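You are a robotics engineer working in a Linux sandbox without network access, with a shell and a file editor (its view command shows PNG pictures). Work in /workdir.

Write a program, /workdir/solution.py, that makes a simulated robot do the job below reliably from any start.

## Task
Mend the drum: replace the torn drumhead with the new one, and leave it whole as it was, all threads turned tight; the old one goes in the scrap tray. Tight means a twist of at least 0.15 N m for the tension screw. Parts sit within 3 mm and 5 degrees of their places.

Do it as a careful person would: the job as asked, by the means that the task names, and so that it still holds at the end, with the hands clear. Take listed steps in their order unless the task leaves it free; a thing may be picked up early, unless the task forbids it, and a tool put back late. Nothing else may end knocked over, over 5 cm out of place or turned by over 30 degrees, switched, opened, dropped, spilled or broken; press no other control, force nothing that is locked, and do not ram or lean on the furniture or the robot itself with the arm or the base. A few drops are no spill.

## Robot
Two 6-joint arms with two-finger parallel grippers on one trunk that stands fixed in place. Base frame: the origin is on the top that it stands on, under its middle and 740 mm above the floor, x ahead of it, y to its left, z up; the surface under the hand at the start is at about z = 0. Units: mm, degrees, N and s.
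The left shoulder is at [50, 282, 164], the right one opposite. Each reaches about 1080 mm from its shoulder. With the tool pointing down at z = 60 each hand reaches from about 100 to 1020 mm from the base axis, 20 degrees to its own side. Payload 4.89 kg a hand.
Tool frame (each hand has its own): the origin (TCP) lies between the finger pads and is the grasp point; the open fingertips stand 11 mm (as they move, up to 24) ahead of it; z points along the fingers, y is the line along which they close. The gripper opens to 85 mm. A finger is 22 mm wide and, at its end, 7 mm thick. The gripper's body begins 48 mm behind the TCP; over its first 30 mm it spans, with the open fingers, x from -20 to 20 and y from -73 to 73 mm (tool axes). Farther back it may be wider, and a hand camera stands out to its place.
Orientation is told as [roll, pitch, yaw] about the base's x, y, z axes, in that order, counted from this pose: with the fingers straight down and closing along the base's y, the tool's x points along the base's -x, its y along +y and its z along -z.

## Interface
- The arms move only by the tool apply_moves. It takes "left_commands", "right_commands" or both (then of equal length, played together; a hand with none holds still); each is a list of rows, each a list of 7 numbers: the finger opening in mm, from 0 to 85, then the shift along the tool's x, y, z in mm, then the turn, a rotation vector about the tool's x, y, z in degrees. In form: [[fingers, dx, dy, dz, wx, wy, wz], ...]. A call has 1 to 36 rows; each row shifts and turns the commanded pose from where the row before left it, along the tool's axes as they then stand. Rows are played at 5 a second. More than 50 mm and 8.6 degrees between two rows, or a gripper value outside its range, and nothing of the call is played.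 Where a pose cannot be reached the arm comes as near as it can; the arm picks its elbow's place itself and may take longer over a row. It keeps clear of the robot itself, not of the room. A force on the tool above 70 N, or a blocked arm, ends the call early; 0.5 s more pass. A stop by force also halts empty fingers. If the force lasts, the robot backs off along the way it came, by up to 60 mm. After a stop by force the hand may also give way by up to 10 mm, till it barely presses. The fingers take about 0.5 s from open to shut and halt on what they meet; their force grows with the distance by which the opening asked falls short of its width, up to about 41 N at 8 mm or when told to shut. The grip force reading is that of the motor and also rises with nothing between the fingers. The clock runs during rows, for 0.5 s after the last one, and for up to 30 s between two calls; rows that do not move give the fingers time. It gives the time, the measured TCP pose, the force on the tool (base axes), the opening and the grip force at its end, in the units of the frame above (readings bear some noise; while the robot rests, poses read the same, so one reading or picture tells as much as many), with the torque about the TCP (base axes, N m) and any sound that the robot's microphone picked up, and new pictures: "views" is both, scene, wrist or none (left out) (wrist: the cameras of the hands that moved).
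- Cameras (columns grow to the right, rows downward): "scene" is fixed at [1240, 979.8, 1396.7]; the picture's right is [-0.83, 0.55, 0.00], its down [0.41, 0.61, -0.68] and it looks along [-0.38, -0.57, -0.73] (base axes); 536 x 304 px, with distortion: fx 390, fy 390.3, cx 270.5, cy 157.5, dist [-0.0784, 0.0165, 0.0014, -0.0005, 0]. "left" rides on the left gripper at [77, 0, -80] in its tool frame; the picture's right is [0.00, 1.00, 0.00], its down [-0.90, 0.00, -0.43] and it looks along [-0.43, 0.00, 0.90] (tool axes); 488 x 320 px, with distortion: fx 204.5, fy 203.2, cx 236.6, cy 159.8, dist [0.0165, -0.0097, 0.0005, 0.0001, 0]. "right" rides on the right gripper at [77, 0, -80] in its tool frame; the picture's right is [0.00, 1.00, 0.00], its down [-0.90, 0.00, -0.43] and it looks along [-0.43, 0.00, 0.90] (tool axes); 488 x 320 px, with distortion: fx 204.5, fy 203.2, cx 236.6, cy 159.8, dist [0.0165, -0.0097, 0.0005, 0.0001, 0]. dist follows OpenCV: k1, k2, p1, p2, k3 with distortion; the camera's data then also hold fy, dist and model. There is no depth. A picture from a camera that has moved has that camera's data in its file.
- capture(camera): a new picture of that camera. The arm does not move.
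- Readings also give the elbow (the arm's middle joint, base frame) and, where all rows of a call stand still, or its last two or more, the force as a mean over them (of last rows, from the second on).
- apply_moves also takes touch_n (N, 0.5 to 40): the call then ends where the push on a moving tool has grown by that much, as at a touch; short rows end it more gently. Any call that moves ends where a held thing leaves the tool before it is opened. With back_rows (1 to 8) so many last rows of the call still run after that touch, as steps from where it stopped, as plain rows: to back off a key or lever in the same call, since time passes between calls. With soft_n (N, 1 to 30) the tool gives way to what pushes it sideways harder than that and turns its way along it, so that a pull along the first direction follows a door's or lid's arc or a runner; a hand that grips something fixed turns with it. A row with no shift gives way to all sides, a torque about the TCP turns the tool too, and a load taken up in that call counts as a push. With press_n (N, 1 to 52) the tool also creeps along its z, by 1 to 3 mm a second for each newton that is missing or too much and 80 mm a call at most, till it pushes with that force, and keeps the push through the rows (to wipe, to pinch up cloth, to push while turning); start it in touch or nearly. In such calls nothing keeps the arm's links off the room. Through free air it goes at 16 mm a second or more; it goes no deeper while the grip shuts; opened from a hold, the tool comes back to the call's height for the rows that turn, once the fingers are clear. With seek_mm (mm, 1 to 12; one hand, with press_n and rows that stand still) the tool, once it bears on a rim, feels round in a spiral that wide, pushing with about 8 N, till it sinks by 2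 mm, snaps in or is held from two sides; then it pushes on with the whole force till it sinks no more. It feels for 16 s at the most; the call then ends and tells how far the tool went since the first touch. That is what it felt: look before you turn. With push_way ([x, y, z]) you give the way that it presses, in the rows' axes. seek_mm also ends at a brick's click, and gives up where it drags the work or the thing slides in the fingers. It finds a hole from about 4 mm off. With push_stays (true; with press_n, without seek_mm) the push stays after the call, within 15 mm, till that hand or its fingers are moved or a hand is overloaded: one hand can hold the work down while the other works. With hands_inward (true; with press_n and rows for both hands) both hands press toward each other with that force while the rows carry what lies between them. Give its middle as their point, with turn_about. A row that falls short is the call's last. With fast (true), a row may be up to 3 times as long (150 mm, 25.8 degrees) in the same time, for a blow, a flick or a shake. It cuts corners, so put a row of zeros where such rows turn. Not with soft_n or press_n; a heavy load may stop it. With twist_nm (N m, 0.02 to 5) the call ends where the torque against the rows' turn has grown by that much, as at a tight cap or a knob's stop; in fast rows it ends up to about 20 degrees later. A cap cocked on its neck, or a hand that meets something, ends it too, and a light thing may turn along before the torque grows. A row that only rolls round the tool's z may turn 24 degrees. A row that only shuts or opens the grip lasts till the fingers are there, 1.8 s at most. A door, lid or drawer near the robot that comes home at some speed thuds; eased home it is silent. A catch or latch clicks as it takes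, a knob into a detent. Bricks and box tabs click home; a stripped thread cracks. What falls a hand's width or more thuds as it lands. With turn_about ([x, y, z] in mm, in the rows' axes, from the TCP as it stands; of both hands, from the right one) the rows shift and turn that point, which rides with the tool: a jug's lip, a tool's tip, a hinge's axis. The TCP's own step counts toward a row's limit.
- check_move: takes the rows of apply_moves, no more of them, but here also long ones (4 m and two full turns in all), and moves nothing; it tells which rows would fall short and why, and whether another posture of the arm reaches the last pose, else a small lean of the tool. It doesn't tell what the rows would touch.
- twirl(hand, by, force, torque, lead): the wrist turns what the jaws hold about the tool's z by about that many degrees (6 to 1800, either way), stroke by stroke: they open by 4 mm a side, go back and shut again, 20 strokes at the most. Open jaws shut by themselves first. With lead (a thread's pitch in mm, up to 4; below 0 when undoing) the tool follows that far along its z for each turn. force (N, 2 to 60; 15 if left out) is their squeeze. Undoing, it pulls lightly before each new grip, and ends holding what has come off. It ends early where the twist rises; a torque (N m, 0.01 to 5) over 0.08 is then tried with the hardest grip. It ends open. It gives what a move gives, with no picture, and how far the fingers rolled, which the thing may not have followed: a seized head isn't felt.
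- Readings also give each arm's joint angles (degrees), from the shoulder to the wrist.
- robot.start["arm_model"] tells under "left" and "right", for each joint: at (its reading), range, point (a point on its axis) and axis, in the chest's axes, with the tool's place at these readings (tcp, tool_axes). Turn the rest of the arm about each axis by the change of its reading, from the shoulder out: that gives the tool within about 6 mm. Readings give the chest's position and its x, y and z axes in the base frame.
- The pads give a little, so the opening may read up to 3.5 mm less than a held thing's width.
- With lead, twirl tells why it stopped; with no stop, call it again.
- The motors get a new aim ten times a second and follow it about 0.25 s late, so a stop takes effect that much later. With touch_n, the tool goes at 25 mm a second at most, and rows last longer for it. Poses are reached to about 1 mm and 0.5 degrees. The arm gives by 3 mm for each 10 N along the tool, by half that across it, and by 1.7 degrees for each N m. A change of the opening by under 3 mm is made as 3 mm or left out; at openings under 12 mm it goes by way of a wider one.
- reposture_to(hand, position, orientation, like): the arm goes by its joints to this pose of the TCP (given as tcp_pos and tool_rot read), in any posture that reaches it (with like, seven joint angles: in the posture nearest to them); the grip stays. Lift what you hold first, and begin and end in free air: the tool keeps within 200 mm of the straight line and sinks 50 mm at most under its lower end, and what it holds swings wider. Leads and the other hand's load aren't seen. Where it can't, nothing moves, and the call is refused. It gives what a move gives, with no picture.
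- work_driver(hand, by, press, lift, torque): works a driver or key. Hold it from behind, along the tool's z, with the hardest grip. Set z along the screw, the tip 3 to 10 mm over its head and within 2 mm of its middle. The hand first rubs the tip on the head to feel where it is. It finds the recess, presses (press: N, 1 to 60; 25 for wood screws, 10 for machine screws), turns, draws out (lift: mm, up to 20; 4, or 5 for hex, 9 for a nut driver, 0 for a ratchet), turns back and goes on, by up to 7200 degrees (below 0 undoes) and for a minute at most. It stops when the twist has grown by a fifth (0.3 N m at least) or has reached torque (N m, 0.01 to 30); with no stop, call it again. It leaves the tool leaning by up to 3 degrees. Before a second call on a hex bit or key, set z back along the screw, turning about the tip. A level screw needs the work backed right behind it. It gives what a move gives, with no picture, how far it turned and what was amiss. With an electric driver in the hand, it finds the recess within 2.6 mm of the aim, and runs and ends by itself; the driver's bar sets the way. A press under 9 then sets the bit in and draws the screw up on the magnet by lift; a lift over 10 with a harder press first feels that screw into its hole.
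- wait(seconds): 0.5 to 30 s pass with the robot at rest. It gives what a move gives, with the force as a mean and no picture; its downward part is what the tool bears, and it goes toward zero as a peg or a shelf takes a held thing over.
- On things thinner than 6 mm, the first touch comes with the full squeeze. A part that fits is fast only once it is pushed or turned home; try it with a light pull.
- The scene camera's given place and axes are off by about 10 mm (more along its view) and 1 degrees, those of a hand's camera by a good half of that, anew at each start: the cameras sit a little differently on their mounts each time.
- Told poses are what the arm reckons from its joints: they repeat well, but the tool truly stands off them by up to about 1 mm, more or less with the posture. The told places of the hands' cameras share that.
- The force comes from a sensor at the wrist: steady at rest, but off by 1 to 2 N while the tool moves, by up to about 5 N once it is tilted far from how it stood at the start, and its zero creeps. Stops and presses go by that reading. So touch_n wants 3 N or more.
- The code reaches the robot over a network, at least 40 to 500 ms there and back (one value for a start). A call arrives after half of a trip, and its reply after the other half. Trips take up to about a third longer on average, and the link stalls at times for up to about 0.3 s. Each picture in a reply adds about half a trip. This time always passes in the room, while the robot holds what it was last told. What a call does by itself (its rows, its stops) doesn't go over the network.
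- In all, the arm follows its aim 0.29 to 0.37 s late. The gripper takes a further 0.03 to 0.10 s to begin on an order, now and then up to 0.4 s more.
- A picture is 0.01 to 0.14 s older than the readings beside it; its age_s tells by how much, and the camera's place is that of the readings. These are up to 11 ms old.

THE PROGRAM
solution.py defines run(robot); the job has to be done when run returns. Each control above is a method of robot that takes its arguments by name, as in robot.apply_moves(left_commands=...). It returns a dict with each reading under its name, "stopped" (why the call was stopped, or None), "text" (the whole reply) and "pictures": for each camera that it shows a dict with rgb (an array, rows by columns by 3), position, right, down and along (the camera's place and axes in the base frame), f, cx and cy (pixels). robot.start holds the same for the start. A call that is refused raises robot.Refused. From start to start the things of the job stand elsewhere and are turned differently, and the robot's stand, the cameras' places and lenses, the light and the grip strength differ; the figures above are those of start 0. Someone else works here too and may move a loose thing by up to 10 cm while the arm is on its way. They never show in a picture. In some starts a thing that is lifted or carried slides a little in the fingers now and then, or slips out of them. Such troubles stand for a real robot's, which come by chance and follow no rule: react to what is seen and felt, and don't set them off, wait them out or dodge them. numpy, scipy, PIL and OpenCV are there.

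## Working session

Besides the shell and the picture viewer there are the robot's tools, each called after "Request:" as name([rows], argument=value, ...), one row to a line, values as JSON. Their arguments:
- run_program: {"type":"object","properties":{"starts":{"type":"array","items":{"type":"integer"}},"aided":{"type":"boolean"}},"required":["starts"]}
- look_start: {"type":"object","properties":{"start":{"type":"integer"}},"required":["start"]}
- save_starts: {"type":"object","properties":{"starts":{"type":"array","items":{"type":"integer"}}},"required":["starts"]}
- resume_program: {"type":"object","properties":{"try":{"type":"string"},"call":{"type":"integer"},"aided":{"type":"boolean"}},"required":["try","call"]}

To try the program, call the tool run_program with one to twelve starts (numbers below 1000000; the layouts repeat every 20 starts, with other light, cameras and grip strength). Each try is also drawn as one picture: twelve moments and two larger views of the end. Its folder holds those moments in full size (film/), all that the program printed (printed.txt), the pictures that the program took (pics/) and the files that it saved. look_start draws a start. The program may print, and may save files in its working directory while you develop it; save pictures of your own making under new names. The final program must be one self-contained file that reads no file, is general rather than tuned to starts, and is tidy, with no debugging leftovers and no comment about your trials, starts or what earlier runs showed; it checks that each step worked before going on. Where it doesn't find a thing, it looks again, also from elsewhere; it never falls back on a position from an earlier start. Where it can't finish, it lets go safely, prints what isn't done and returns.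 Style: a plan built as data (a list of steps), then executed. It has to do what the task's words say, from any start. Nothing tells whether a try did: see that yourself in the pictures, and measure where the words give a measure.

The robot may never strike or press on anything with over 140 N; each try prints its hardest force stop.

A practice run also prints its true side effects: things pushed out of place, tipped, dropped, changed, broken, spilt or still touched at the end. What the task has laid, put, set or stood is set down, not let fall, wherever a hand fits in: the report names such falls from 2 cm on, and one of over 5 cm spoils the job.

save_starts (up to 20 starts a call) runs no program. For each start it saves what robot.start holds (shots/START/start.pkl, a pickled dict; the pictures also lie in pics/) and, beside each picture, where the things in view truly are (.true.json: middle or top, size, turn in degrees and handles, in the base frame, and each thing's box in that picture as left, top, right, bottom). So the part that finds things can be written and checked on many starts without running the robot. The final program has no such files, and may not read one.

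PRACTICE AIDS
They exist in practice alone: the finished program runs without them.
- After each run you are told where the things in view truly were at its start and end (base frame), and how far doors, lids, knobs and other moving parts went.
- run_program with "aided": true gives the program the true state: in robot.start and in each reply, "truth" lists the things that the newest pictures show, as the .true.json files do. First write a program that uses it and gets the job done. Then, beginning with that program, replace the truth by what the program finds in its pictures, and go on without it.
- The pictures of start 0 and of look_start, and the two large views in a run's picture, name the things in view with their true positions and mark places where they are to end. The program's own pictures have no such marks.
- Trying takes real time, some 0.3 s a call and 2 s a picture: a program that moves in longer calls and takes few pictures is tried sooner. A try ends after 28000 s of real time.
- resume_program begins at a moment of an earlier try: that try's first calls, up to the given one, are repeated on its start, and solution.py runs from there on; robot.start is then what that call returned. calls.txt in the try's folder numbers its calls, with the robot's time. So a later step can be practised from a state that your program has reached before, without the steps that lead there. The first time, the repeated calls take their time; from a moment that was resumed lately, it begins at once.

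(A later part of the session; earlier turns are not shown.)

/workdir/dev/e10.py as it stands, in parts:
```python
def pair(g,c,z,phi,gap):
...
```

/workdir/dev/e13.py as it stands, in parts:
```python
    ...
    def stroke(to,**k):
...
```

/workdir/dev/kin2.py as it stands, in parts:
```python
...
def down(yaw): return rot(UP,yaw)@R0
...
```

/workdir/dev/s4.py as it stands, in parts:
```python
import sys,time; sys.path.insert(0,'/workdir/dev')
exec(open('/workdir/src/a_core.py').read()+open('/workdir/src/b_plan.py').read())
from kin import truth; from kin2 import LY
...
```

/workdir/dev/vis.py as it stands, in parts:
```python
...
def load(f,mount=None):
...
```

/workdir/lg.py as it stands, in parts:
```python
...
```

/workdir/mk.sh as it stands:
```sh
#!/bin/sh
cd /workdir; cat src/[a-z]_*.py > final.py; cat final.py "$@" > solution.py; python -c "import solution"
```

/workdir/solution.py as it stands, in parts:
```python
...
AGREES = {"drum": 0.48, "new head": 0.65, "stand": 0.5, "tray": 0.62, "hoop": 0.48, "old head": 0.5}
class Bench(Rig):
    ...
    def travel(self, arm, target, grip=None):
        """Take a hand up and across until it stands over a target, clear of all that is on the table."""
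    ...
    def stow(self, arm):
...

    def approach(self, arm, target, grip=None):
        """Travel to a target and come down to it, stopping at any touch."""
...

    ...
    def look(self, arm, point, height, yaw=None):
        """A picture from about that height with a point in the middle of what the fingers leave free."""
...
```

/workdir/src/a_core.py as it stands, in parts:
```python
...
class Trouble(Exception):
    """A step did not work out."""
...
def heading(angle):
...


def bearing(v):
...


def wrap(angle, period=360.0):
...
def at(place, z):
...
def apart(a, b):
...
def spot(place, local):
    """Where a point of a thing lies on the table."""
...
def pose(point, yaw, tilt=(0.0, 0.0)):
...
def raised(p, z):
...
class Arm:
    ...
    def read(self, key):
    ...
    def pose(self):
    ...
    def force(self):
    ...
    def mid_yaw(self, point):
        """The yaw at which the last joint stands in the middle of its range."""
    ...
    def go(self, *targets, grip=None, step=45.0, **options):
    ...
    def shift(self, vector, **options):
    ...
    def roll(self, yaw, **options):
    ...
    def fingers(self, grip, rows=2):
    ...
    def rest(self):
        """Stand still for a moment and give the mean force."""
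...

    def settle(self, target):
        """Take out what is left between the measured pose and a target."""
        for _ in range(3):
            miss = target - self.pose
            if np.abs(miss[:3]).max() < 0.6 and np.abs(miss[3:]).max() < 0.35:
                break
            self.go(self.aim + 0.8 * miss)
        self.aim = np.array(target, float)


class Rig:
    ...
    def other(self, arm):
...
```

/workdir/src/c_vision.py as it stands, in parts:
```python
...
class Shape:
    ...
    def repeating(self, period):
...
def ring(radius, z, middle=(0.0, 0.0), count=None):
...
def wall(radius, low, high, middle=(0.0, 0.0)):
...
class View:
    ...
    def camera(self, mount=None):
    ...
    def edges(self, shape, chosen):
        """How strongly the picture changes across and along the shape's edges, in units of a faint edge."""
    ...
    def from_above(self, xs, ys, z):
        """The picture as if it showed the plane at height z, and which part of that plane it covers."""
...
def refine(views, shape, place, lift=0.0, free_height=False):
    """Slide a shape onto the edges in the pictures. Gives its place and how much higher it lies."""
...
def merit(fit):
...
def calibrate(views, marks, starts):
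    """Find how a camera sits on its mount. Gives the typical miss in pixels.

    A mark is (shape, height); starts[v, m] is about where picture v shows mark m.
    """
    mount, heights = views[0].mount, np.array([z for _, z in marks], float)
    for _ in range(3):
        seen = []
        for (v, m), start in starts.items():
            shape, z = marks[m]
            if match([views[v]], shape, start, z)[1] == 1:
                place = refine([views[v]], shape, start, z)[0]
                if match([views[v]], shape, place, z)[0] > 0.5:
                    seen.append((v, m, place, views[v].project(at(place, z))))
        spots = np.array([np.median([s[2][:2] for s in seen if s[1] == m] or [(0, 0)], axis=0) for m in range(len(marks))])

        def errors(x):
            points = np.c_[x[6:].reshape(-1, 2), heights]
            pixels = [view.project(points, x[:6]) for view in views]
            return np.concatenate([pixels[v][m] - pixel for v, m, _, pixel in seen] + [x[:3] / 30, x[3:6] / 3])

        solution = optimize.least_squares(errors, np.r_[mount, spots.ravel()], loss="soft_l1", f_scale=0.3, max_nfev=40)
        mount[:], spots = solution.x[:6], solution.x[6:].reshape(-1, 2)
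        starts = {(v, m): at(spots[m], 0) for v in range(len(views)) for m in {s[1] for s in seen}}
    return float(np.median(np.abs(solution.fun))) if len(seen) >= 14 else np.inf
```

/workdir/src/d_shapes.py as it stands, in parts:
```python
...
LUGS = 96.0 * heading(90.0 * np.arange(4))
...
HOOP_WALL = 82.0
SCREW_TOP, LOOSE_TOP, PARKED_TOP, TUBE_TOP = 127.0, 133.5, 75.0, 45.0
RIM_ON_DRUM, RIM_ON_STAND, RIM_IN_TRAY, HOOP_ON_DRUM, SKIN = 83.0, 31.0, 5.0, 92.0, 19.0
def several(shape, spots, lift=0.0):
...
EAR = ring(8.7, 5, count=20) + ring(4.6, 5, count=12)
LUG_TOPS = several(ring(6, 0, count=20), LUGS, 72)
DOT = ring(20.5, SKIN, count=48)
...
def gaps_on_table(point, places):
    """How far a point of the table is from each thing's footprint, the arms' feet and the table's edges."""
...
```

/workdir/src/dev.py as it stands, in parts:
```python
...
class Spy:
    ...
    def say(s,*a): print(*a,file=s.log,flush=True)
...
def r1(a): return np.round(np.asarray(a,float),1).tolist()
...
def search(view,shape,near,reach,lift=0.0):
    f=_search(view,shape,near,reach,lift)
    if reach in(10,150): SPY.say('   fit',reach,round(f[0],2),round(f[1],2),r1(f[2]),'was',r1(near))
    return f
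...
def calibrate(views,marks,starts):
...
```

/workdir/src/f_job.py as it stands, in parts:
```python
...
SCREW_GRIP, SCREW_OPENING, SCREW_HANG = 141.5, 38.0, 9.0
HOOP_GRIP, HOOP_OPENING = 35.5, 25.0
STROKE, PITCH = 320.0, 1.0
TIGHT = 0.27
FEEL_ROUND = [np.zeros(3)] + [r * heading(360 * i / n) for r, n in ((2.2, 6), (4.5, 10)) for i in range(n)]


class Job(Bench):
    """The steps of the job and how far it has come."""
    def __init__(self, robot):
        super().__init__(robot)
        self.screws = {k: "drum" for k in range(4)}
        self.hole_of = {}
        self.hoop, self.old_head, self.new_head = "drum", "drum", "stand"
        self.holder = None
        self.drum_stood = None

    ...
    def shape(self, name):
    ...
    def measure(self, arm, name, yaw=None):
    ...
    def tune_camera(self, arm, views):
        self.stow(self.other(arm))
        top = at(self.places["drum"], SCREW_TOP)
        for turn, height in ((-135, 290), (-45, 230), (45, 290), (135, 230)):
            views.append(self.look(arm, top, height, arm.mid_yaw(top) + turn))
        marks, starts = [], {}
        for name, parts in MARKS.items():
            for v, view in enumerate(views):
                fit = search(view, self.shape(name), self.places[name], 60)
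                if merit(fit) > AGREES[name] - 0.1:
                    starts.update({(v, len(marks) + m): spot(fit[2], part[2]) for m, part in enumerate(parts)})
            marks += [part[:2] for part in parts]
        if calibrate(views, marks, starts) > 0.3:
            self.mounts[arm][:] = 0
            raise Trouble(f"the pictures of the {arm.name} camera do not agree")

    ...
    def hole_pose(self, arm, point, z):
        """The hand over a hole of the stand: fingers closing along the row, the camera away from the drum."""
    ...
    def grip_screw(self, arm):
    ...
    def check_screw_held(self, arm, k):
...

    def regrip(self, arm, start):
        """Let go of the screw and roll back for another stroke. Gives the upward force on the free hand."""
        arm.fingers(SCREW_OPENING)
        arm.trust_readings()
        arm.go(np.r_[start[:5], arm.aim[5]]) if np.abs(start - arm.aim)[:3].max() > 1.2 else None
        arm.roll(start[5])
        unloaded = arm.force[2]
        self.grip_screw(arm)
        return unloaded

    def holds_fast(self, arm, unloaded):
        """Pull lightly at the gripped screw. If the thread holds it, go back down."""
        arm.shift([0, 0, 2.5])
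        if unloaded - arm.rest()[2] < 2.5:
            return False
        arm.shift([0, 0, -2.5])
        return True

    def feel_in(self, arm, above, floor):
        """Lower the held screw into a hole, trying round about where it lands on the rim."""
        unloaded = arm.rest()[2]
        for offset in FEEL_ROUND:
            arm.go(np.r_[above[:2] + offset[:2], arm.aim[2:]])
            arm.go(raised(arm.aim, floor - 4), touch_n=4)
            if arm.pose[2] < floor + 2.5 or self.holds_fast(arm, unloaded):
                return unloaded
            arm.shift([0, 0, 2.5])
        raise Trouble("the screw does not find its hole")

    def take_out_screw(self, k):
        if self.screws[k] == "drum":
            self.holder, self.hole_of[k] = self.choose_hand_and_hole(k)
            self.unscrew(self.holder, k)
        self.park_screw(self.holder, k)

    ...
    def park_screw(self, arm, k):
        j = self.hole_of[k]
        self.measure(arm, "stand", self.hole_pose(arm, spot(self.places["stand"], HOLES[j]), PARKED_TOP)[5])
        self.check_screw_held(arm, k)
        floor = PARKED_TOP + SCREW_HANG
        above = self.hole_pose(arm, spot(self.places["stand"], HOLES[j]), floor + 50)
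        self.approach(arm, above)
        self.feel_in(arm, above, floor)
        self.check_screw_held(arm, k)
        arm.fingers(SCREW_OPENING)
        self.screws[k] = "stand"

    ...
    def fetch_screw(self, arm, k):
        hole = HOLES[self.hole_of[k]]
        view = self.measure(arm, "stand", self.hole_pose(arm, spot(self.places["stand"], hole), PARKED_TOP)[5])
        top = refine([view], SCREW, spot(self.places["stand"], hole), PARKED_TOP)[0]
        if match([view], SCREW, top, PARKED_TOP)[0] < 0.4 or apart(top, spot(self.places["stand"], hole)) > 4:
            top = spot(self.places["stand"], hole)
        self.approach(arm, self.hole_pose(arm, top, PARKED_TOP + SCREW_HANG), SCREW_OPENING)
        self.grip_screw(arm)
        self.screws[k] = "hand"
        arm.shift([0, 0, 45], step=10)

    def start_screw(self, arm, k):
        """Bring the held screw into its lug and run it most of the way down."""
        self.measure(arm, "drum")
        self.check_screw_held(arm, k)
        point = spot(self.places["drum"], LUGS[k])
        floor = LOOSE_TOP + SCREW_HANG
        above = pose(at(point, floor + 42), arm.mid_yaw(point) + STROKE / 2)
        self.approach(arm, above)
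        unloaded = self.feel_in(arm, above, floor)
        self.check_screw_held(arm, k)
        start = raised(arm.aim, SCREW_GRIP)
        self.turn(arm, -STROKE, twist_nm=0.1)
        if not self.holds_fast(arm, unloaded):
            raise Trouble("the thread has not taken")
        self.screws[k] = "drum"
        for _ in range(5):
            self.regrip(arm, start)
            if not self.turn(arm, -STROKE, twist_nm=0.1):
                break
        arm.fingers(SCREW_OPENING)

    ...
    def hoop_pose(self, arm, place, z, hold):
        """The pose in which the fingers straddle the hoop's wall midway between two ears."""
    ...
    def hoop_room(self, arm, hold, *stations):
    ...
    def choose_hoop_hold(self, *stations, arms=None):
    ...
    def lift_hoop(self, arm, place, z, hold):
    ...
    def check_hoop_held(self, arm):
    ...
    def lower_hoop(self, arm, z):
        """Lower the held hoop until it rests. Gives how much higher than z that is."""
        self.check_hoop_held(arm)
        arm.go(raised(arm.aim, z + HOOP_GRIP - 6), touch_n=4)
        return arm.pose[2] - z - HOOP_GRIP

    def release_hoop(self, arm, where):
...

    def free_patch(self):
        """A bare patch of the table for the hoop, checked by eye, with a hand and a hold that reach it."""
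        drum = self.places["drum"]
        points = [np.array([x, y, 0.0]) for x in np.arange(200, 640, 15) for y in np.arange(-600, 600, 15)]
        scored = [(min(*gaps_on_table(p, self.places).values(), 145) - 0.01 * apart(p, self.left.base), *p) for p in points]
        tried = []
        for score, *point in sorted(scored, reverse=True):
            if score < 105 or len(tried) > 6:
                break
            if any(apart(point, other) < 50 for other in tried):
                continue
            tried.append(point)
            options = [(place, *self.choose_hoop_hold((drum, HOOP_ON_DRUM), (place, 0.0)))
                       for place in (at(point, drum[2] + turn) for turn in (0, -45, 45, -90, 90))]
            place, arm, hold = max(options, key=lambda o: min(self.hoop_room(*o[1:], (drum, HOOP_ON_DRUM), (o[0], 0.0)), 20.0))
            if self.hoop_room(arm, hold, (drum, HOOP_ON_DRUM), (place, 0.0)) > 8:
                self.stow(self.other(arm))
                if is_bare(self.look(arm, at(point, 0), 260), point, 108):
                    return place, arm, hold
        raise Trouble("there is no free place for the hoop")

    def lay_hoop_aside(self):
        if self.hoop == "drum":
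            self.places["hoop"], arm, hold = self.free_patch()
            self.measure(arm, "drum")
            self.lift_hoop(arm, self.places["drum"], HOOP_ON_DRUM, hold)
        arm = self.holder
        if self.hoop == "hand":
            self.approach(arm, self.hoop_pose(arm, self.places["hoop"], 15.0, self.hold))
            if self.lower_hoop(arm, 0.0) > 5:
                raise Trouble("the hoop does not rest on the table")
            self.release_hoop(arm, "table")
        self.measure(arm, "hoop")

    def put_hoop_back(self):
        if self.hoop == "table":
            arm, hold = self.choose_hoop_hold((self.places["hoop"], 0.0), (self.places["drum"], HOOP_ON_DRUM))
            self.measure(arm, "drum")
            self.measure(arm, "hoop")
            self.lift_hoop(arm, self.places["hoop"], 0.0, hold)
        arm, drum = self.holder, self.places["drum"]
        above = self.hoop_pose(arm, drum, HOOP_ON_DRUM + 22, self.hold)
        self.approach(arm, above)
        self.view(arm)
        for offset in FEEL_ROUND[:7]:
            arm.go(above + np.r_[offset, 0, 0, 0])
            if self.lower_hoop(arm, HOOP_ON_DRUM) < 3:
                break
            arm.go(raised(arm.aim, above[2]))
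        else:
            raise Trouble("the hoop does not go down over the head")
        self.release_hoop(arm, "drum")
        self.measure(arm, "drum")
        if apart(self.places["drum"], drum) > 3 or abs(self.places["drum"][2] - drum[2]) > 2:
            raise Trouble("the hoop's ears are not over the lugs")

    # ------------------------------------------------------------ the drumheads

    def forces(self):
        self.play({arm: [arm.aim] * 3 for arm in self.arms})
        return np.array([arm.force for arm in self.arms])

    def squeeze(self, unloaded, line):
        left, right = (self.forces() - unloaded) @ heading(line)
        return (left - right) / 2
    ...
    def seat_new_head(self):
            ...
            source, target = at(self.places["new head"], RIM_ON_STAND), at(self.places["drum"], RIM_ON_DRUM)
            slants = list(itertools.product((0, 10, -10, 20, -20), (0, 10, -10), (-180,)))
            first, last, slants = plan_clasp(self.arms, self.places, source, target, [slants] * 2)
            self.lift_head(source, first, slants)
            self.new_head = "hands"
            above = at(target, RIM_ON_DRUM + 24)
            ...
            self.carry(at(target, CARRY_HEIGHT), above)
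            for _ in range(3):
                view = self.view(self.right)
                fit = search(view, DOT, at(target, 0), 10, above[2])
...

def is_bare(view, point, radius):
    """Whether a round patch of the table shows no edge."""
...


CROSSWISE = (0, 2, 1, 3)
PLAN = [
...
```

View /workdir/v/a.png

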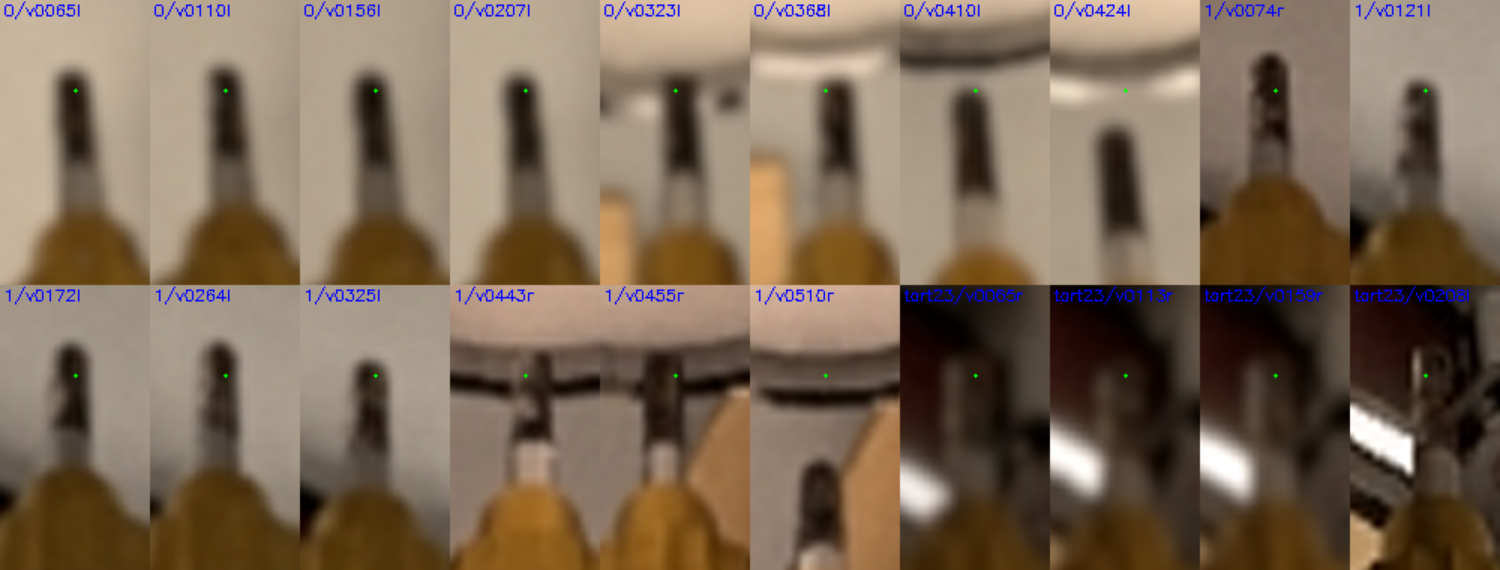

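```bash
cd /workdir; python lg.py 018_start1 '' | grep -E "^#(15[6-9]|16[0-9]|17[0-2]|6[2-9]|7[0-3]) " | cut -c1-130; python lg.py 018_start1 'put in screw 1' | sed -n '14,50p' | cut -c1-130
```

```text
#62 t=151.8 r 649.8 -202.6 142.3 -0.1 0 168.1 F -0.6 0 0.2 T 0.02 o 38.3 0.1 
#63 t=155.3 r 649.8 -202.7 142.1 0 0 -152 F -0.3 0.2 0.1 T 0.01 o 38.3 0.1 
#64 t=156.6 r 650.2 -203.3 142.1 0.2 0 -152 F 0.63 -1.55 0.76 T 0.03 o 24.8 46.9 
#65 t=160.3 r 650.1 -203 143.1 0 0 167.9 F 3.2 -2.2 -1.2 T -0.01 o 24.8 47.4 
#66 t=162 r 650.2 -203 143 0 0 168 F -0.19 -0.12 -0.1 T 0.02 o 38 0 
#67 t=165.5 r 649.6 -202.1 143.5 -0.1 0 -151.9 F -0.4 -0.3 0.3 T 0.01 o 38.3 0 
#68 t=166.8 r 650.3 -203 143.9 0.1 0.1 -151.9 F 1.04 -1.94 0.4 T 0.01 o 24.5 46.8 
#69 t=170.2 r 650.3 -202.4 144.7 0.1 0 168 F 0.1 -0.7 0.4 T 0.01 o 24.5 46.9 
#70 t=171.1 r 650 -202.5 147.3 0.1 -0.1 167.9 F -0.4 -0.1 -0.6 T 0 o 24.5 46.9 
#71 t=172.4 r 650.2 -202.5 147.4 0.1 0 167.9 F -0.3 -0.28 -0.65 T 0 o 24.5 47.2 
#72 t=174.9 r 650 -202.6 192.9 0.1 0 167.9 F -0.6 -0.2 -1 T 0 o 24.5 46.9 touch_n: 5
#73 t=181.6 r 558.2 35 231.9 -0.2 -0.1 -67.7 F -0.3 -0.3 -0.6 T 0.02 o 24.5 46.9 
#156 t=361.9 l 623.9 -69.7 142.4 0 0 169.5 F 0.1 1.95 0.23 T 0 o 24.8 46.5 
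#157 t=365.4 l 624.2 -70.1 143.1 -0.1 0 129.6 F 2.3 2.2 -0.3 T -0.03 o 24.8 46.7 
#158 t=366.8 l 623.6 -70.8 144.1 -0.1 0 129.6 F 0.67 0.32 -0.58 T -0.01 o 38 0 
#159 t=367.7 l 623.4 -69.5 142 -0.1 0 129.6 F -0.1 0 0.1 T 0 o 38 0 
#160 t=371.2 l 623.3 -69.7 141.8 0.1 0 169.5 F -0.2 0 0.4 T 0.02 o 38.3 0.1 
#161 t=372.5 l 623.2 -69.6 141.9 0.1 0 169.5 F -0.58 0.34 0.87 T 0.02 o 24.8 47.1 
#162 t=376.1 l 623.5 -68.7 142.9 0 0.1 129.9 F 1.9 2.1 -0.5 T -0.02 o 24.8 46.7 
#163 t=377.4 l 623.7 -70 143.8 0 0.1 129.4 F 0.2 0.54 -0.63 T 0 o 38.3 0.2 
#164 t=378.3 l 623.6 -68.6 141.8 0 0.1 129.4 F 0.2 -0.3 0.1 T -0.01 o 38.3 0.1 
#165 t=381.8 l 623.6 -68.5 141.8 0.4 0.1 169.6 F -0.3 -0.1 0.5 T 0 o 38.3 0 
#166 t=383.1 l 623.6 -68.8 141.9 0.5 0.1 169.6 F -0.71 -0.66 0.77 T -0.02 o 24.5 46.5 
#167 t=386.6 l 623.5 -68.7 142.7 0.2 0.1 129.7 F 0.3 -0.5 -0.4 T 0.01 o 24.5 46.9 
#168 t=387.5 l 623.5 -68.8 145.6 0.2 0.1 129.6 F 0.1 -0.4 -0.7 T -0.01 o 24.5 46.7 
#169 t=388.9 l 623.6 -68.8 145.4 0.2 0.1 129.6 F 0.02 -0.42 -0.47 T -0.01 o 24.5 46.9 
#170 t=391.4 l 623.6 -68.6 190.9 0.2 0.1 129.6 F -0.4 0.1 -1.2 T -0.02 o 24.5 47.4 touch_n: 5
#171 t=397.3 l 560.2 30.7 231.2 -0.2 -0.3 -67.8 F -0.1 -0.9 -0.3 T 0.01 o 23.9 47.3 
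#172 view v0172l drum 571 -149 50 102 0 new 410 -320 40 90 0 hoop 571 -148 102 102 0 crew 526 55 41 -9 1 crew 518 -229 94 102 0 cr
#445 t=873.6 r 651.8 -199.1 183.9 0.1 0 168.2 F -0.3 0.3 0.3 T 0.02 o 24.5 47.1 touch_n: 5
#446 t=874.9 r 651.7 -199.1 183.9 0.1 0 168.2 F -0.17 0.19 0.24 T 0.03 o 24.5 47 
#447 t=875.8 r 651.7 -199.1 184 0.1 0 168.2 F -0.19 0.2 0.22 T 0.02 o 24.5 46.7 
#448 t=878.3 r 651.4 -199 144.9 0.2 0.2 168.2 F 0.1 -1.3 -0.7 T 0.01 o 24.5 47.1 touch_n: 4 row 2 right TOUCH
#449 t=881.8 r 651.3 -198.9 144.8 -0.1 0 -151.6 F 0.5 -0.1 0 T 0.02 o 24.5 47.2 twist_nm: 0.1
#450 t=882.7 r 651.3 -199 147.5 -0.1 -0.1 -152.1 F -0.1 -0.1 0.1 T 0 o 24.5 46.5 
#451 t=884 r 651.3 -199.1 147.3 -0.1 -0.1 -152.1 F -0.09 0.1 0.1 T -0.01 o 24.5 46.9 
!! TROUBLE Troublethe thread has not taken
#452 t=884.9 l 339.3 327.5 400.5 0 0.1 0.2 F 0.09 -0.13 0.02 T -0.01 o 24.8 0 
#453 t=886.7 r 651.4 -199.2 230.8 -0.1 0 -152.1 F -0.1 0.2 0.2 T 0 o 24.5 46.7 
#454 t=888.2 r 541.8 -164 284.9 -0.1 -0.1 -152.1 F -0.3 0 0.1 T 0 o 24.5 46.8 
#455 view v0455r drum 570 -147 50 102 0 new 569 -147 92 89 0 hoop 570 -148 102 103 0 crew 522 53 41 -10 2 crew 611 89 41 2 2 crew 
   fit 150 0.77 1 570.3 -146 -32.2 was 570.8 -147.8 -32.6
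#456 t=896.5 r 637.9 -193 235.8 0 -0.2 128.3 F -0.6 0.5 0.5 T 0 o 23.9 46.8 
#457 t=898.2 r 651.6 -197.8 228.5 -0.3 -0.1 168.6 F -0.4 0 0.1 T 0.02 o 23.9 46.5 
#458 t=900.7 r 651.3 -197.4 183.8 -0.1 0.3 168.5 F -0.2 0 0.4 T 0.01 o 23.9 47.2 touch_n: 5
#459 t=901.6 r 651.9 -196.8 184.7 0.2 -0.4 168.5 F -0.6 -0.1 0.3 T 0.01 o 23.9 46.2 
#460 t=902.4 r 651.7 -196.8 184.2 -0.1 0.3 168.5 F -0.7 -0.1 0.2 T 0 o 23.9 46.5 
#461 t=903.7 r 651.8 -196.7 184.1 -0.1 0.3 168.5 F -0.47 -0.2 0.26 T 0 o 23.9 46.6 
#462 t=904.6 r 651.8 -196.7 184.1 -0.1 0.3 168.5 F -0.46 -0.2 0.25 T 0 o 23.9 47.4 
#463 t=907.1 r 652.4 -198.5 146.3 -0.1 0.4 168.5 F 2 -1.4 -2 T 0.01 o 23.9 46.2 touch_n: 4 row 2 right TOUCH
#464 t=908 r 651.6 -197.1 149.9 -0.1 0.2 168.5 F -0.2 0.1 0 T 0.01 o 23.9 46.9 
#465 t=909.3 r 651.7 -197.3 150 -0.1 0.3 168.5 F -0.23 0.13 -0.07 T 0.01 o 23.9 46.9 
#466 t=910.1 r 651.7 -197.4 153 -0.1 0.3 168.5 F -0.1 0.1 -0.2 T -0.01 o 23.9 47.2 
#467 t=911 r 653.1 -195.8 152.9 0 0.3 168.5 F -0.4 -0.4 0 T -0.01 o 23.9 46.7 
#468 t=912.1 r 653 -196.3 150.3 0 0.4 168.5 F -0.7 0.1 0.8 T 0.01 o 23.9 46.8 touch_n: 4 row 1 right TOUCH
#469 t=913 r 652.7 -195.9 152.8 0 0.3 168.5 F -0.3 -0.3 0 T 0 o 23.9 47 
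#470 t=914.3 r 652.8 -196 152.5 -0.1 0.3 168.5 F -0.44 -0.11 0.03 T 0 o 23.9 46.9 
#471 t=915.2 r 652.7 -196 155.3 -0.1 0.3 168.5 F -0.5 0.2 -0.2 T 0 o 23.9 46.8 
#472 t=916.1 r 652.8 -194.9 155.2 0 0.3 168.5 F 0 -0.8 0.5 T -0.01 o 23.9 46.5 
#473 t=917.4 r 652.9 -195.8 148.6 0.1 0.5 168.5 F 1.3 -1.9 0.2 T 0.01 o 23.9 46.8 touch_n: 4 row 1 right TOUCH
#474 t=918.3 r 652.6 -195.3 151.7 -0.1 0.3 168.5 F 0.1 0.1 0.1 T 0 o 23.9 47.3 
#475 t=919.5 r 652.6 -195.3 151.6 -0.1 0.3 168.5 F -0.03 0.19 0.05 T 0 o 23.9 46.7 
#476 t=920.4 r 652.6 -195.3 154.6 -0.1 0.3 168.5 F -0.2 -0.5 0.3 T -0.01 o 23.9 46.8 
#477 t=921.3 r 649.6 -194.7 154.1 0 0.3 168.5 F 0.3 -0.5 -0.1 T 0 o 23.9 47 
#478 t=922.4 r 649.8 -194.4 152.5 -0.1 0.3 168.5 F -0.2 -0.1 1.5 T 0.01 o 23.9 46.2 touch_n: 4 row 1 right TOUCH
#479 t=923.3 r 649.7 -194.6 154.8 -0.1 0.3 168.5 F -0.5 0.2 -0.1 T 0 o 23.9 46.5 
```

```bash
cd /workdir; python - <<'E'
import re
def sub(f,a,b,n=1):
    s=open(f).read(); assert s.count(a)>=1,(f,a); open(f,'w').write(s.replace(a,b) if n==0 else s.replace(a,b,n))
def between_(f,a,b,new):
    s=open(f).read(); i=s.index(a); j=s.index(b,i); open(f,'w').write(s[:i]+new+s[j:])
sub('src/d_shapes.py','LUG_TOPS = several(ring(6, 0, count=20), LUGS, 72)','LUG_TOPS = several(ring(4.7, 0, count=16) + ring(7.6, 0, count=20), LUGS, 72)')
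sub('src/a_core.py','''    def settle(self, target):
        """Take out what is left between the measured pose and a target."""
        for _ in range(3):
            miss = target - self.pose
            if np.abs(miss[:3]).max() < 0.6 and np.abs(miss[3:]).max() < 0.35:''','''    def settle(self, target, within=0.6):
        """Take out what is left between the measured pose and a target."""
        for _ in range(3):
            miss = target - self.pose
            if np.abs(miss[:3]).max() < within and np.abs(miss[3:]).max() < 0.6 * within:''')
f='src/f_job.py'
sub(f,'''                fit = search(view, self.shape(name), self.places[name], 60)
                if merit(fit) > AGREES[name] - 0.1:''','''                fit = search(view, self.shape(name), self.places[name], 25)
                if merit(fit) > AGREES[name] - 0.1:''')
sub(f,'''        if calibrate(views, marks, starts) > 0.3:
            self.mounts[arm][:] = 0
''','''        mount = self.mounts[arm]
        if calibrate(views, marks, starts) > 0.3 or np.abs(mount / [30, 30, 30, 3, 3, 3]).max() > 1:
            mount[:] = 0
''')
sub('src/c_vision.py','''        solution = optimize.least_squares(errors, np.r_[mount, spots.ravel()], loss="soft_l1", f_scale=0.3, max_nfev=40)
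''','''        solution = optimize.least_squares(errors, np.r_[mount, spots.ravel()], loss=loss, f_scale=0.3, max_nfev=40)
''')
sub('src/c_vision.py','''    for _ in range(3):
        seen = []''','''    for loss in ("soft_l1", "soft_l1", "cauchy"):
        seen = []''')
between_(f,'    def regrip(','    def take_out_screw(','''    def regrip(self, arm, start):
        """Let go of the screw and roll back for another stroke. Gives the force on the free hand."""
        arm.fingers(SCREW_OPENING)
        arm.go(np.r_[start[:5], arm.aim[5]])
        arm.roll(start[5])
        arm.settle(start, 1.2)
        unloaded = arm.force
        self.grip_screw(arm)
        return unloaded

    def holds_fast(self, arm, unloaded):
        """Pull lightly at the gripped screw. If the thread holds it, go back down."""
        arm.shift([0, 0, 3.5], step=1.5)
        if (unloaded - arm.rest())[2] < 2.2:
            return False
        arm.shift([0, 0, -3.5], step=1.5)
        return True

    def sink(self, arm, floor, unloaded):
        """Lower the held screw until it bears squarely, giving way to whatever pushes it aside."""
        for _ in range(6):
            if arm.go(raised(arm.aim, floor - 3), step=GENTLY, touch_n=3.5):
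                break
            aside = at(arm.force - unloaded, 0)
            if np.linalg.norm(aside) < 0.9:
                break
            arm.shift(aside / np.linalg.norm(aside))
        return arm.pose[2] - floor

''')
sub(f,'TIGHT = 0.27\n','TIGHT = 0.27\nGENTLY = 1.5\n')
sub(f,'''        unloaded = arm.force[2]
        self.grip_screw(arm)
        for stroke''','''        unloaded = arm.force
        self.grip_screw(arm)
        for stroke''')
sub(f,'''        self.feel_in(arm, above, floor)
        self.check_screw_held(arm, k)
        arm.fingers(SCREW_OPENING)
''','''        unloaded = arm.rest()
        for offset in FEEL_ROUND:
            arm.go(np.r_[above[:2] + offset[:2], arm.aim[2:]])
            if self.sink(arm, floor, unloaded) < 18:
                break
            arm.shift([0, 0, 4])
        else:
            raise Trouble("the screw does not go into the stand")
        self.check_screw_held(arm, k)
        arm.fingers(SCREW_OPENING)
''')
between_(f,'        view = self.measure(arm, "stand", self.hole_pose(arm, spot(self.places["stand"], hole)','        self.grip_screw(arm)\n        self.screws[k] = "hand"','''        self.measure(arm, "stand", self.hole_pose(arm, spot(self.places["stand"], hole), PARKED_TOP)[5])
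        self.approach(arm, self.hole_pose(arm, spot(self.places["stand"], hole), PARKED_TOP + SCREW_HANG), SCREW_OPENING)
''')
between_(f,'        unloaded = self.feel_in(arm, above, floor)','        self.screws[k] = "drum"\n        for _ in range(5)','''        unloaded = arm.rest()
        for offset in FEEL_ROUND:
            arm.go(np.r_[above[:2] + offset[:2], arm.aim[2:]])
            if self.sink(arm, floor, unloaded) > 20:
                arm.shift([0, 0, 4])
            elif self.holds_fast(arm, unloaded):
                break
            self.check_screw_held(arm, k)
        else:
            raise Trouble("the screw does not find its thread")
        start = raised(arm.aim, SCREW_GRIP)
        self.turn(arm, -STROKE, twist_nm=0.1)
''')
sub(f,'''        arm.go(raised(arm.aim, z + HOOP_GRIP - 6), touch_n=4)''','''        arm.go(raised(arm.aim, z + HOOP_GRIP - 4), step=GENTLY, touch_n=5)''')
between_(f,'    def free_patch(','    def lay_hoop_aside(','''    def free_patch(self):
        """A patch of the table for the hoop that looks bare, with a hand and a hold that reach it."""
        drum = self.places["drum"]
        points = [np.array([x, y, 0.0]) for x in np.arange(200, 640, 15) for y in np.arange(-600, 600, 15)]
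        gaps = [min(*gaps_on_table(point, self.places).values(), 135) for point in points]
        tried, seen = [], []
        for gap, point in sorted(zip(gaps, points), key=lambda pair: 0.01 * apart(pair[1], self.left.base) - pair[0]):
            if gap < 100 or len(seen) > 2 or any(apart(point, other) < 50 for other in tried):
                continue
            tried.append(point)
            options = []
            for turn in (0, -45, 45, -90, 90):
                stations = (drum, HOOP_ON_DRUM), (at(point, drum[2] + turn), 0.0)
                arm, hold = self.choose_hoop_hold(*stations)
                options.append((min(self.hoop_room(arm, hold, *stations), 20.0), stations[1][0], arm, hold))
            room, place, arm, hold = max(options, key=lambda option: option[0])
            if room > 8:
                self.stow(self.other(arm))
                seen.append((clutter(self.look(arm, point, 260), point, 100), place, arm, hold))
                if seen[-1][0] < 0.004:
                    break
        if not seen:
            raise Trouble("there is no free place for the hoop")
        return min(seen, key=lambda option: option[0])[1:]

''')
between_(f,'    def put_hoop_back(','    # ------------------------------------------------------------ the drumheads','''    def check_hold(self, arm):
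        """See from the ear under the camera how the hoop has turned in the fingers."""
        view, now = self.view(arm), arm.pose
        out = now[5] - self.hold[1]
        place = at(now[:3] - HOOP_WALL * heading(out), out - self.hold[0])
        ear = min((spot(place, lug) for lug in LUGS), key=lambda point: apart(point, view.camera()[0]))
        agreement, _, seen = search(view, EAR, ear, 8, now[2] - HOOP_GRIP - 1)
        if agreement < 0.4 or abs(apart(seen, place) - apart(ear, place)) > 4:
            raise Trouble("the hoop hangs askew in the fingers")
        self.hold = self.hold[0] - wrap(bearing(seen - place) - bearing(ear - place)), self.hold[1]

    def put_hoop_back(self):
        if self.hoop != "table":
            self.lay_hoop_aside()
        arm, hold = self.choose_hoop_hold((self.places["hoop"], 0.0), (self.places["drum"], HOOP_ON_DRUM))
        view = self.measure(arm, "drum")
        head = self.places["drum"]
        shell = refine([view], (LUG_TOPS + wall(85, RIM_ON_DRUM, HOOP_ON_DRUM + 9)).repeating(90), head)[0]
        self.measure(arm, "hoop")
        self.lift_hoop(arm, self.places["hoop"], 0.0, hold)
        goal = at((head + shell) / 2, shell[2])
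        self.travel(arm, self.hoop_pose(arm, goal, HOOP_ON_DRUM, self.hold))
        self.check_hoop_held(arm)
        self.check_hold(arm)
        above = self.hoop_pose(arm, goal, HOOP_ON_DRUM + 24, self.hold)
        self.approach(arm, above)
        for offset in FEEL_ROUND[:7]:
            arm.go(above + np.r_[offset, 0, 0, 0])
            if self.lower_hoop(arm, HOOP_ON_DRUM) < 6:
                break
            arm.go(raised(arm.aim, above[2]))
        else:
            raise Trouble("the hoop does not go down over the head")
        self.release_hoop(arm, "drum")
        self.measure(arm, "drum")
        if max(apart(spot(self.places["drum"], lug), spot(shell, lug)) for lug in LUGS) > 2.5:
            raise Trouble("the hoop's ears are not over the lugs")

''')
between_(f,'def is_bare(','CROSSWISE =','''def clutter(view, point, radius):
    """The share of a round patch of the table in which a picture shows edges."""
    offsets = np.arange(-radius - 12, radius + 13, 3.0)
    flat, covered = view.from_above(point[0] + offsets, point[1] + offsets, 0)
    inside = covered & (np.hypot(*np.meshgrid(offsets, offsets)) < radius)
    grey = np.log(flat.mean(2) + 8)
    detail = np.abs(ndimage.gaussian_filter(grey, 1) - ndimage.gaussian_filter(grey, 3))
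    return (detail[inside] > 0.07).mean() if inside.mean() > 0.3 else 1.0


''')
sub(f,'        self.holder = None\n','        self.holder, self.hold = None, None\n')
sub('src/dev.py','if reach in(10,150)','if reach in(8,10,150)')
E
cat > res.py <<'E'
"""res.py RUN 'step' [experiment.py]: build solution.py that goes on from that step; prints the call number"""
import sys,glob,pickle,base64,subprocess,numpy as np
run,step=sys.argv[1:3]
f=glob.glob(f'runs/{run}/state_*{step.replace(" ","_")}*.pkl'); assert len(f)==1,f
d=pickle.load(open(f[0],'rb')); name=f[0].split('state_')[1][:-4].replace('_',' ')
def plain(x):
    if isinstance(x,np.ndarray): return f'np.array({x.tolist()})'
    if isinstance(x,dict): return '{'+','.join(f'{k!r}:{plain(v)}' for k,v in x.items())+'}'
    if isinstance(x,(tuple,list)): return '('+''.join(plain(v)+',' for v in x)+')'
    if isinstance(x,np.generic): return repr(x.item())
    return repr(x)
open('v/resume.py','w').write(f'''
_init=Job.__init__
def init(self,robot):
    _init(self,robot); self.__dict__.update({plain(d['state'])})
    self.holder=getattr(self,self.holder) if self.holder else None
    for a,m in zip(self.arms,{plain(d['mounts'])}): self.mounts[a][:]=m
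    robot.n={d['n']}
Job.__init__=init
PLAN=PLAN[[s[0] for s in PLAN].index({name!r}):]
''')
subprocess.run(['./mk.sh','src/dev.py','v/resume.py',*sys.argv[3:]]); print('call',d['n'])
E
cat > dev/e16.py <<'E'

def experiment(self):
    k=0; arm=self.left; S=self.robot
    self.fetch_screw(arm,k); self.measure(arm,'drum')
    for dx,dy in((0,0),(1.5,0),(-1.5,0),(0,2.5),(0,-2.5),(2.5,2.5),(-2.5,-2.5),(-2.5,2.5),(2.5,-2.5)):
        point=spot(self.places['drum'],LUGS[k]); floor=LOOSE_TOP+SCREW_HANG
        above=pose(at(point,floor+42)+[dx,dy,0],arm.mid_yaw(point))
        self.approach(arm,above); unloaded=arm.rest()
        S.say('== OFFSET',dx,dy); d=self.sink(arm,floor,unloaded); p=arm.pose; h=self.holds_fast(arm,unloaded); h2=None
        if d<5 and not h:
            self.sink(arm,floor,unloaded); self.turn(arm,-90); h2=self.holds_fast(arm,unloaded); self.turn(arm,90)
        n=0
        while (h or h2) and n<4:
            self.turn(arm,40); n+=1
            if not self.holds_fast(arm,unloaded): break
        else:
            if h or h2: print('stuck'); return
        print((dx,dy),'depth',round(d,1),'moved',r1(p[:2]-point[:2]),'holds',h,h2,'back',n*40)
        arm.go(arm.aim+[0,0,45,0,0,0],step=3,touch_n=5)
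        self.measure(arm,'drum')
PLAN=[PLAN[0],('experiment',experiment)]
E
python res.py 018_start0 'put the hoop back' dev/e16.py
```

```text
call 293
```

Request:
resume_program(try="018_start0", call=293, aided=true)

```text
start 0: the program ran to its end; ended at 1044 s after 194 calls; force stops 0; side effects: tom thumb screw2 is still touched; picture: runs/020_start0/film.png
truly, at the start (base frame, mm): small drum middle [576.0, -76.0, 50.0], turned 91.0 degrees; new drumhead middle [446.0, -312.0, 40.0], turned 84.0 degrees; drum hoop middle [576.0, -76.0, 102.0], turned 91.0 degrees; tension screw middle [506.0, -9.0, 94.0], turned 91.0 degrees; tension screw middle [509.0, -145.0, 94.0], turned 91.0 degrees; tension screw middle [645.0, -142.0, 94.0], turned 91.0 degrees; tension screw middle [642.0, -6.0, 94.0], turned 91.0 degrees; torn drumhead middle [576.0, -76.0, 92.0], turned 91.0 degrees; scrap tray top [468.0, 286.0, 5.0], turned 83.0 degrees; scrap tray middle [468.0, 286.0, 14.0], turned 83.0 degrees; screw stand middle [466.0, 64.0, 23.0], turned 81.0 degrees; drumhead stand middle [446.0, -312.0, 24.0], turned 84.0 degrees
truly, at the end (base frame, mm): small drum middle [578.0, -78.0, 50.0], turned 90.0 degrees; new drumhead middle [577.0, -77.0, 92.0], turned 104.0 degrees; drum hoop middle [576.0, -75.0, 102.0], turned 90.0 degrees; tension screw middle [444.0, 70.0, 41.0], turned -57.0 degrees; tension screw middle [538.0, 54.0, 41.0], turned -55.0 degrees; tension screw middle [604.0, -93.0, 242.0], turned 11.0 degrees; tension screw middle [491.0, 62.0, 41.0], turned -62.0 degrees; torn drumhead middle [466.0, 288.0, 14.0], turned 100.0 degrees; scrap tray top [468.0, 286.0, 5.0], turned 83.0 degrees; screw stand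 middle [468.0, 66.0, 23.0], turned 81.0 degrees; drumhead stand middle [446.0, -312.0, 24.0], turned 84.0 degrees; drum leaflet middle [200.0, -75.0, 133.0], turned 90.0 degrees
put the hoop back: the hoop hangs askew in the fingers
(0, 0) depth 2.1 moved [0.1, -0.4] holds False True back 40
(1.5, 0) depth -0.3 moved [1.6, -0.3] holds False True back 40
(-1.5, 0) depth -0.7 moved [-0.9, -0.9] holds False False back 0
(0, 2.5) depth -0.9 moved [0.8, 0.6] holds False True back 40
(0, -2.5) depth 27.2 moved [-0.0, -2.2] holds False None back 0
(2.5, 2.5) depth 28.6 moved [2.9, 2.0] holds False None back 0
(-2.5, -2.5) depth -1.1 moved [-1.8, -2.2] holds False True back 40
(-2.5, 2.5) depth 4.4 moved [-2.3, 2.5] holds False False back 0
(2.5, -2.5) depth 28.5 moved [2.0, -2.9] holds False None back 0
The drum is mended.
time 1043.5 calls 487 cpu 7
```

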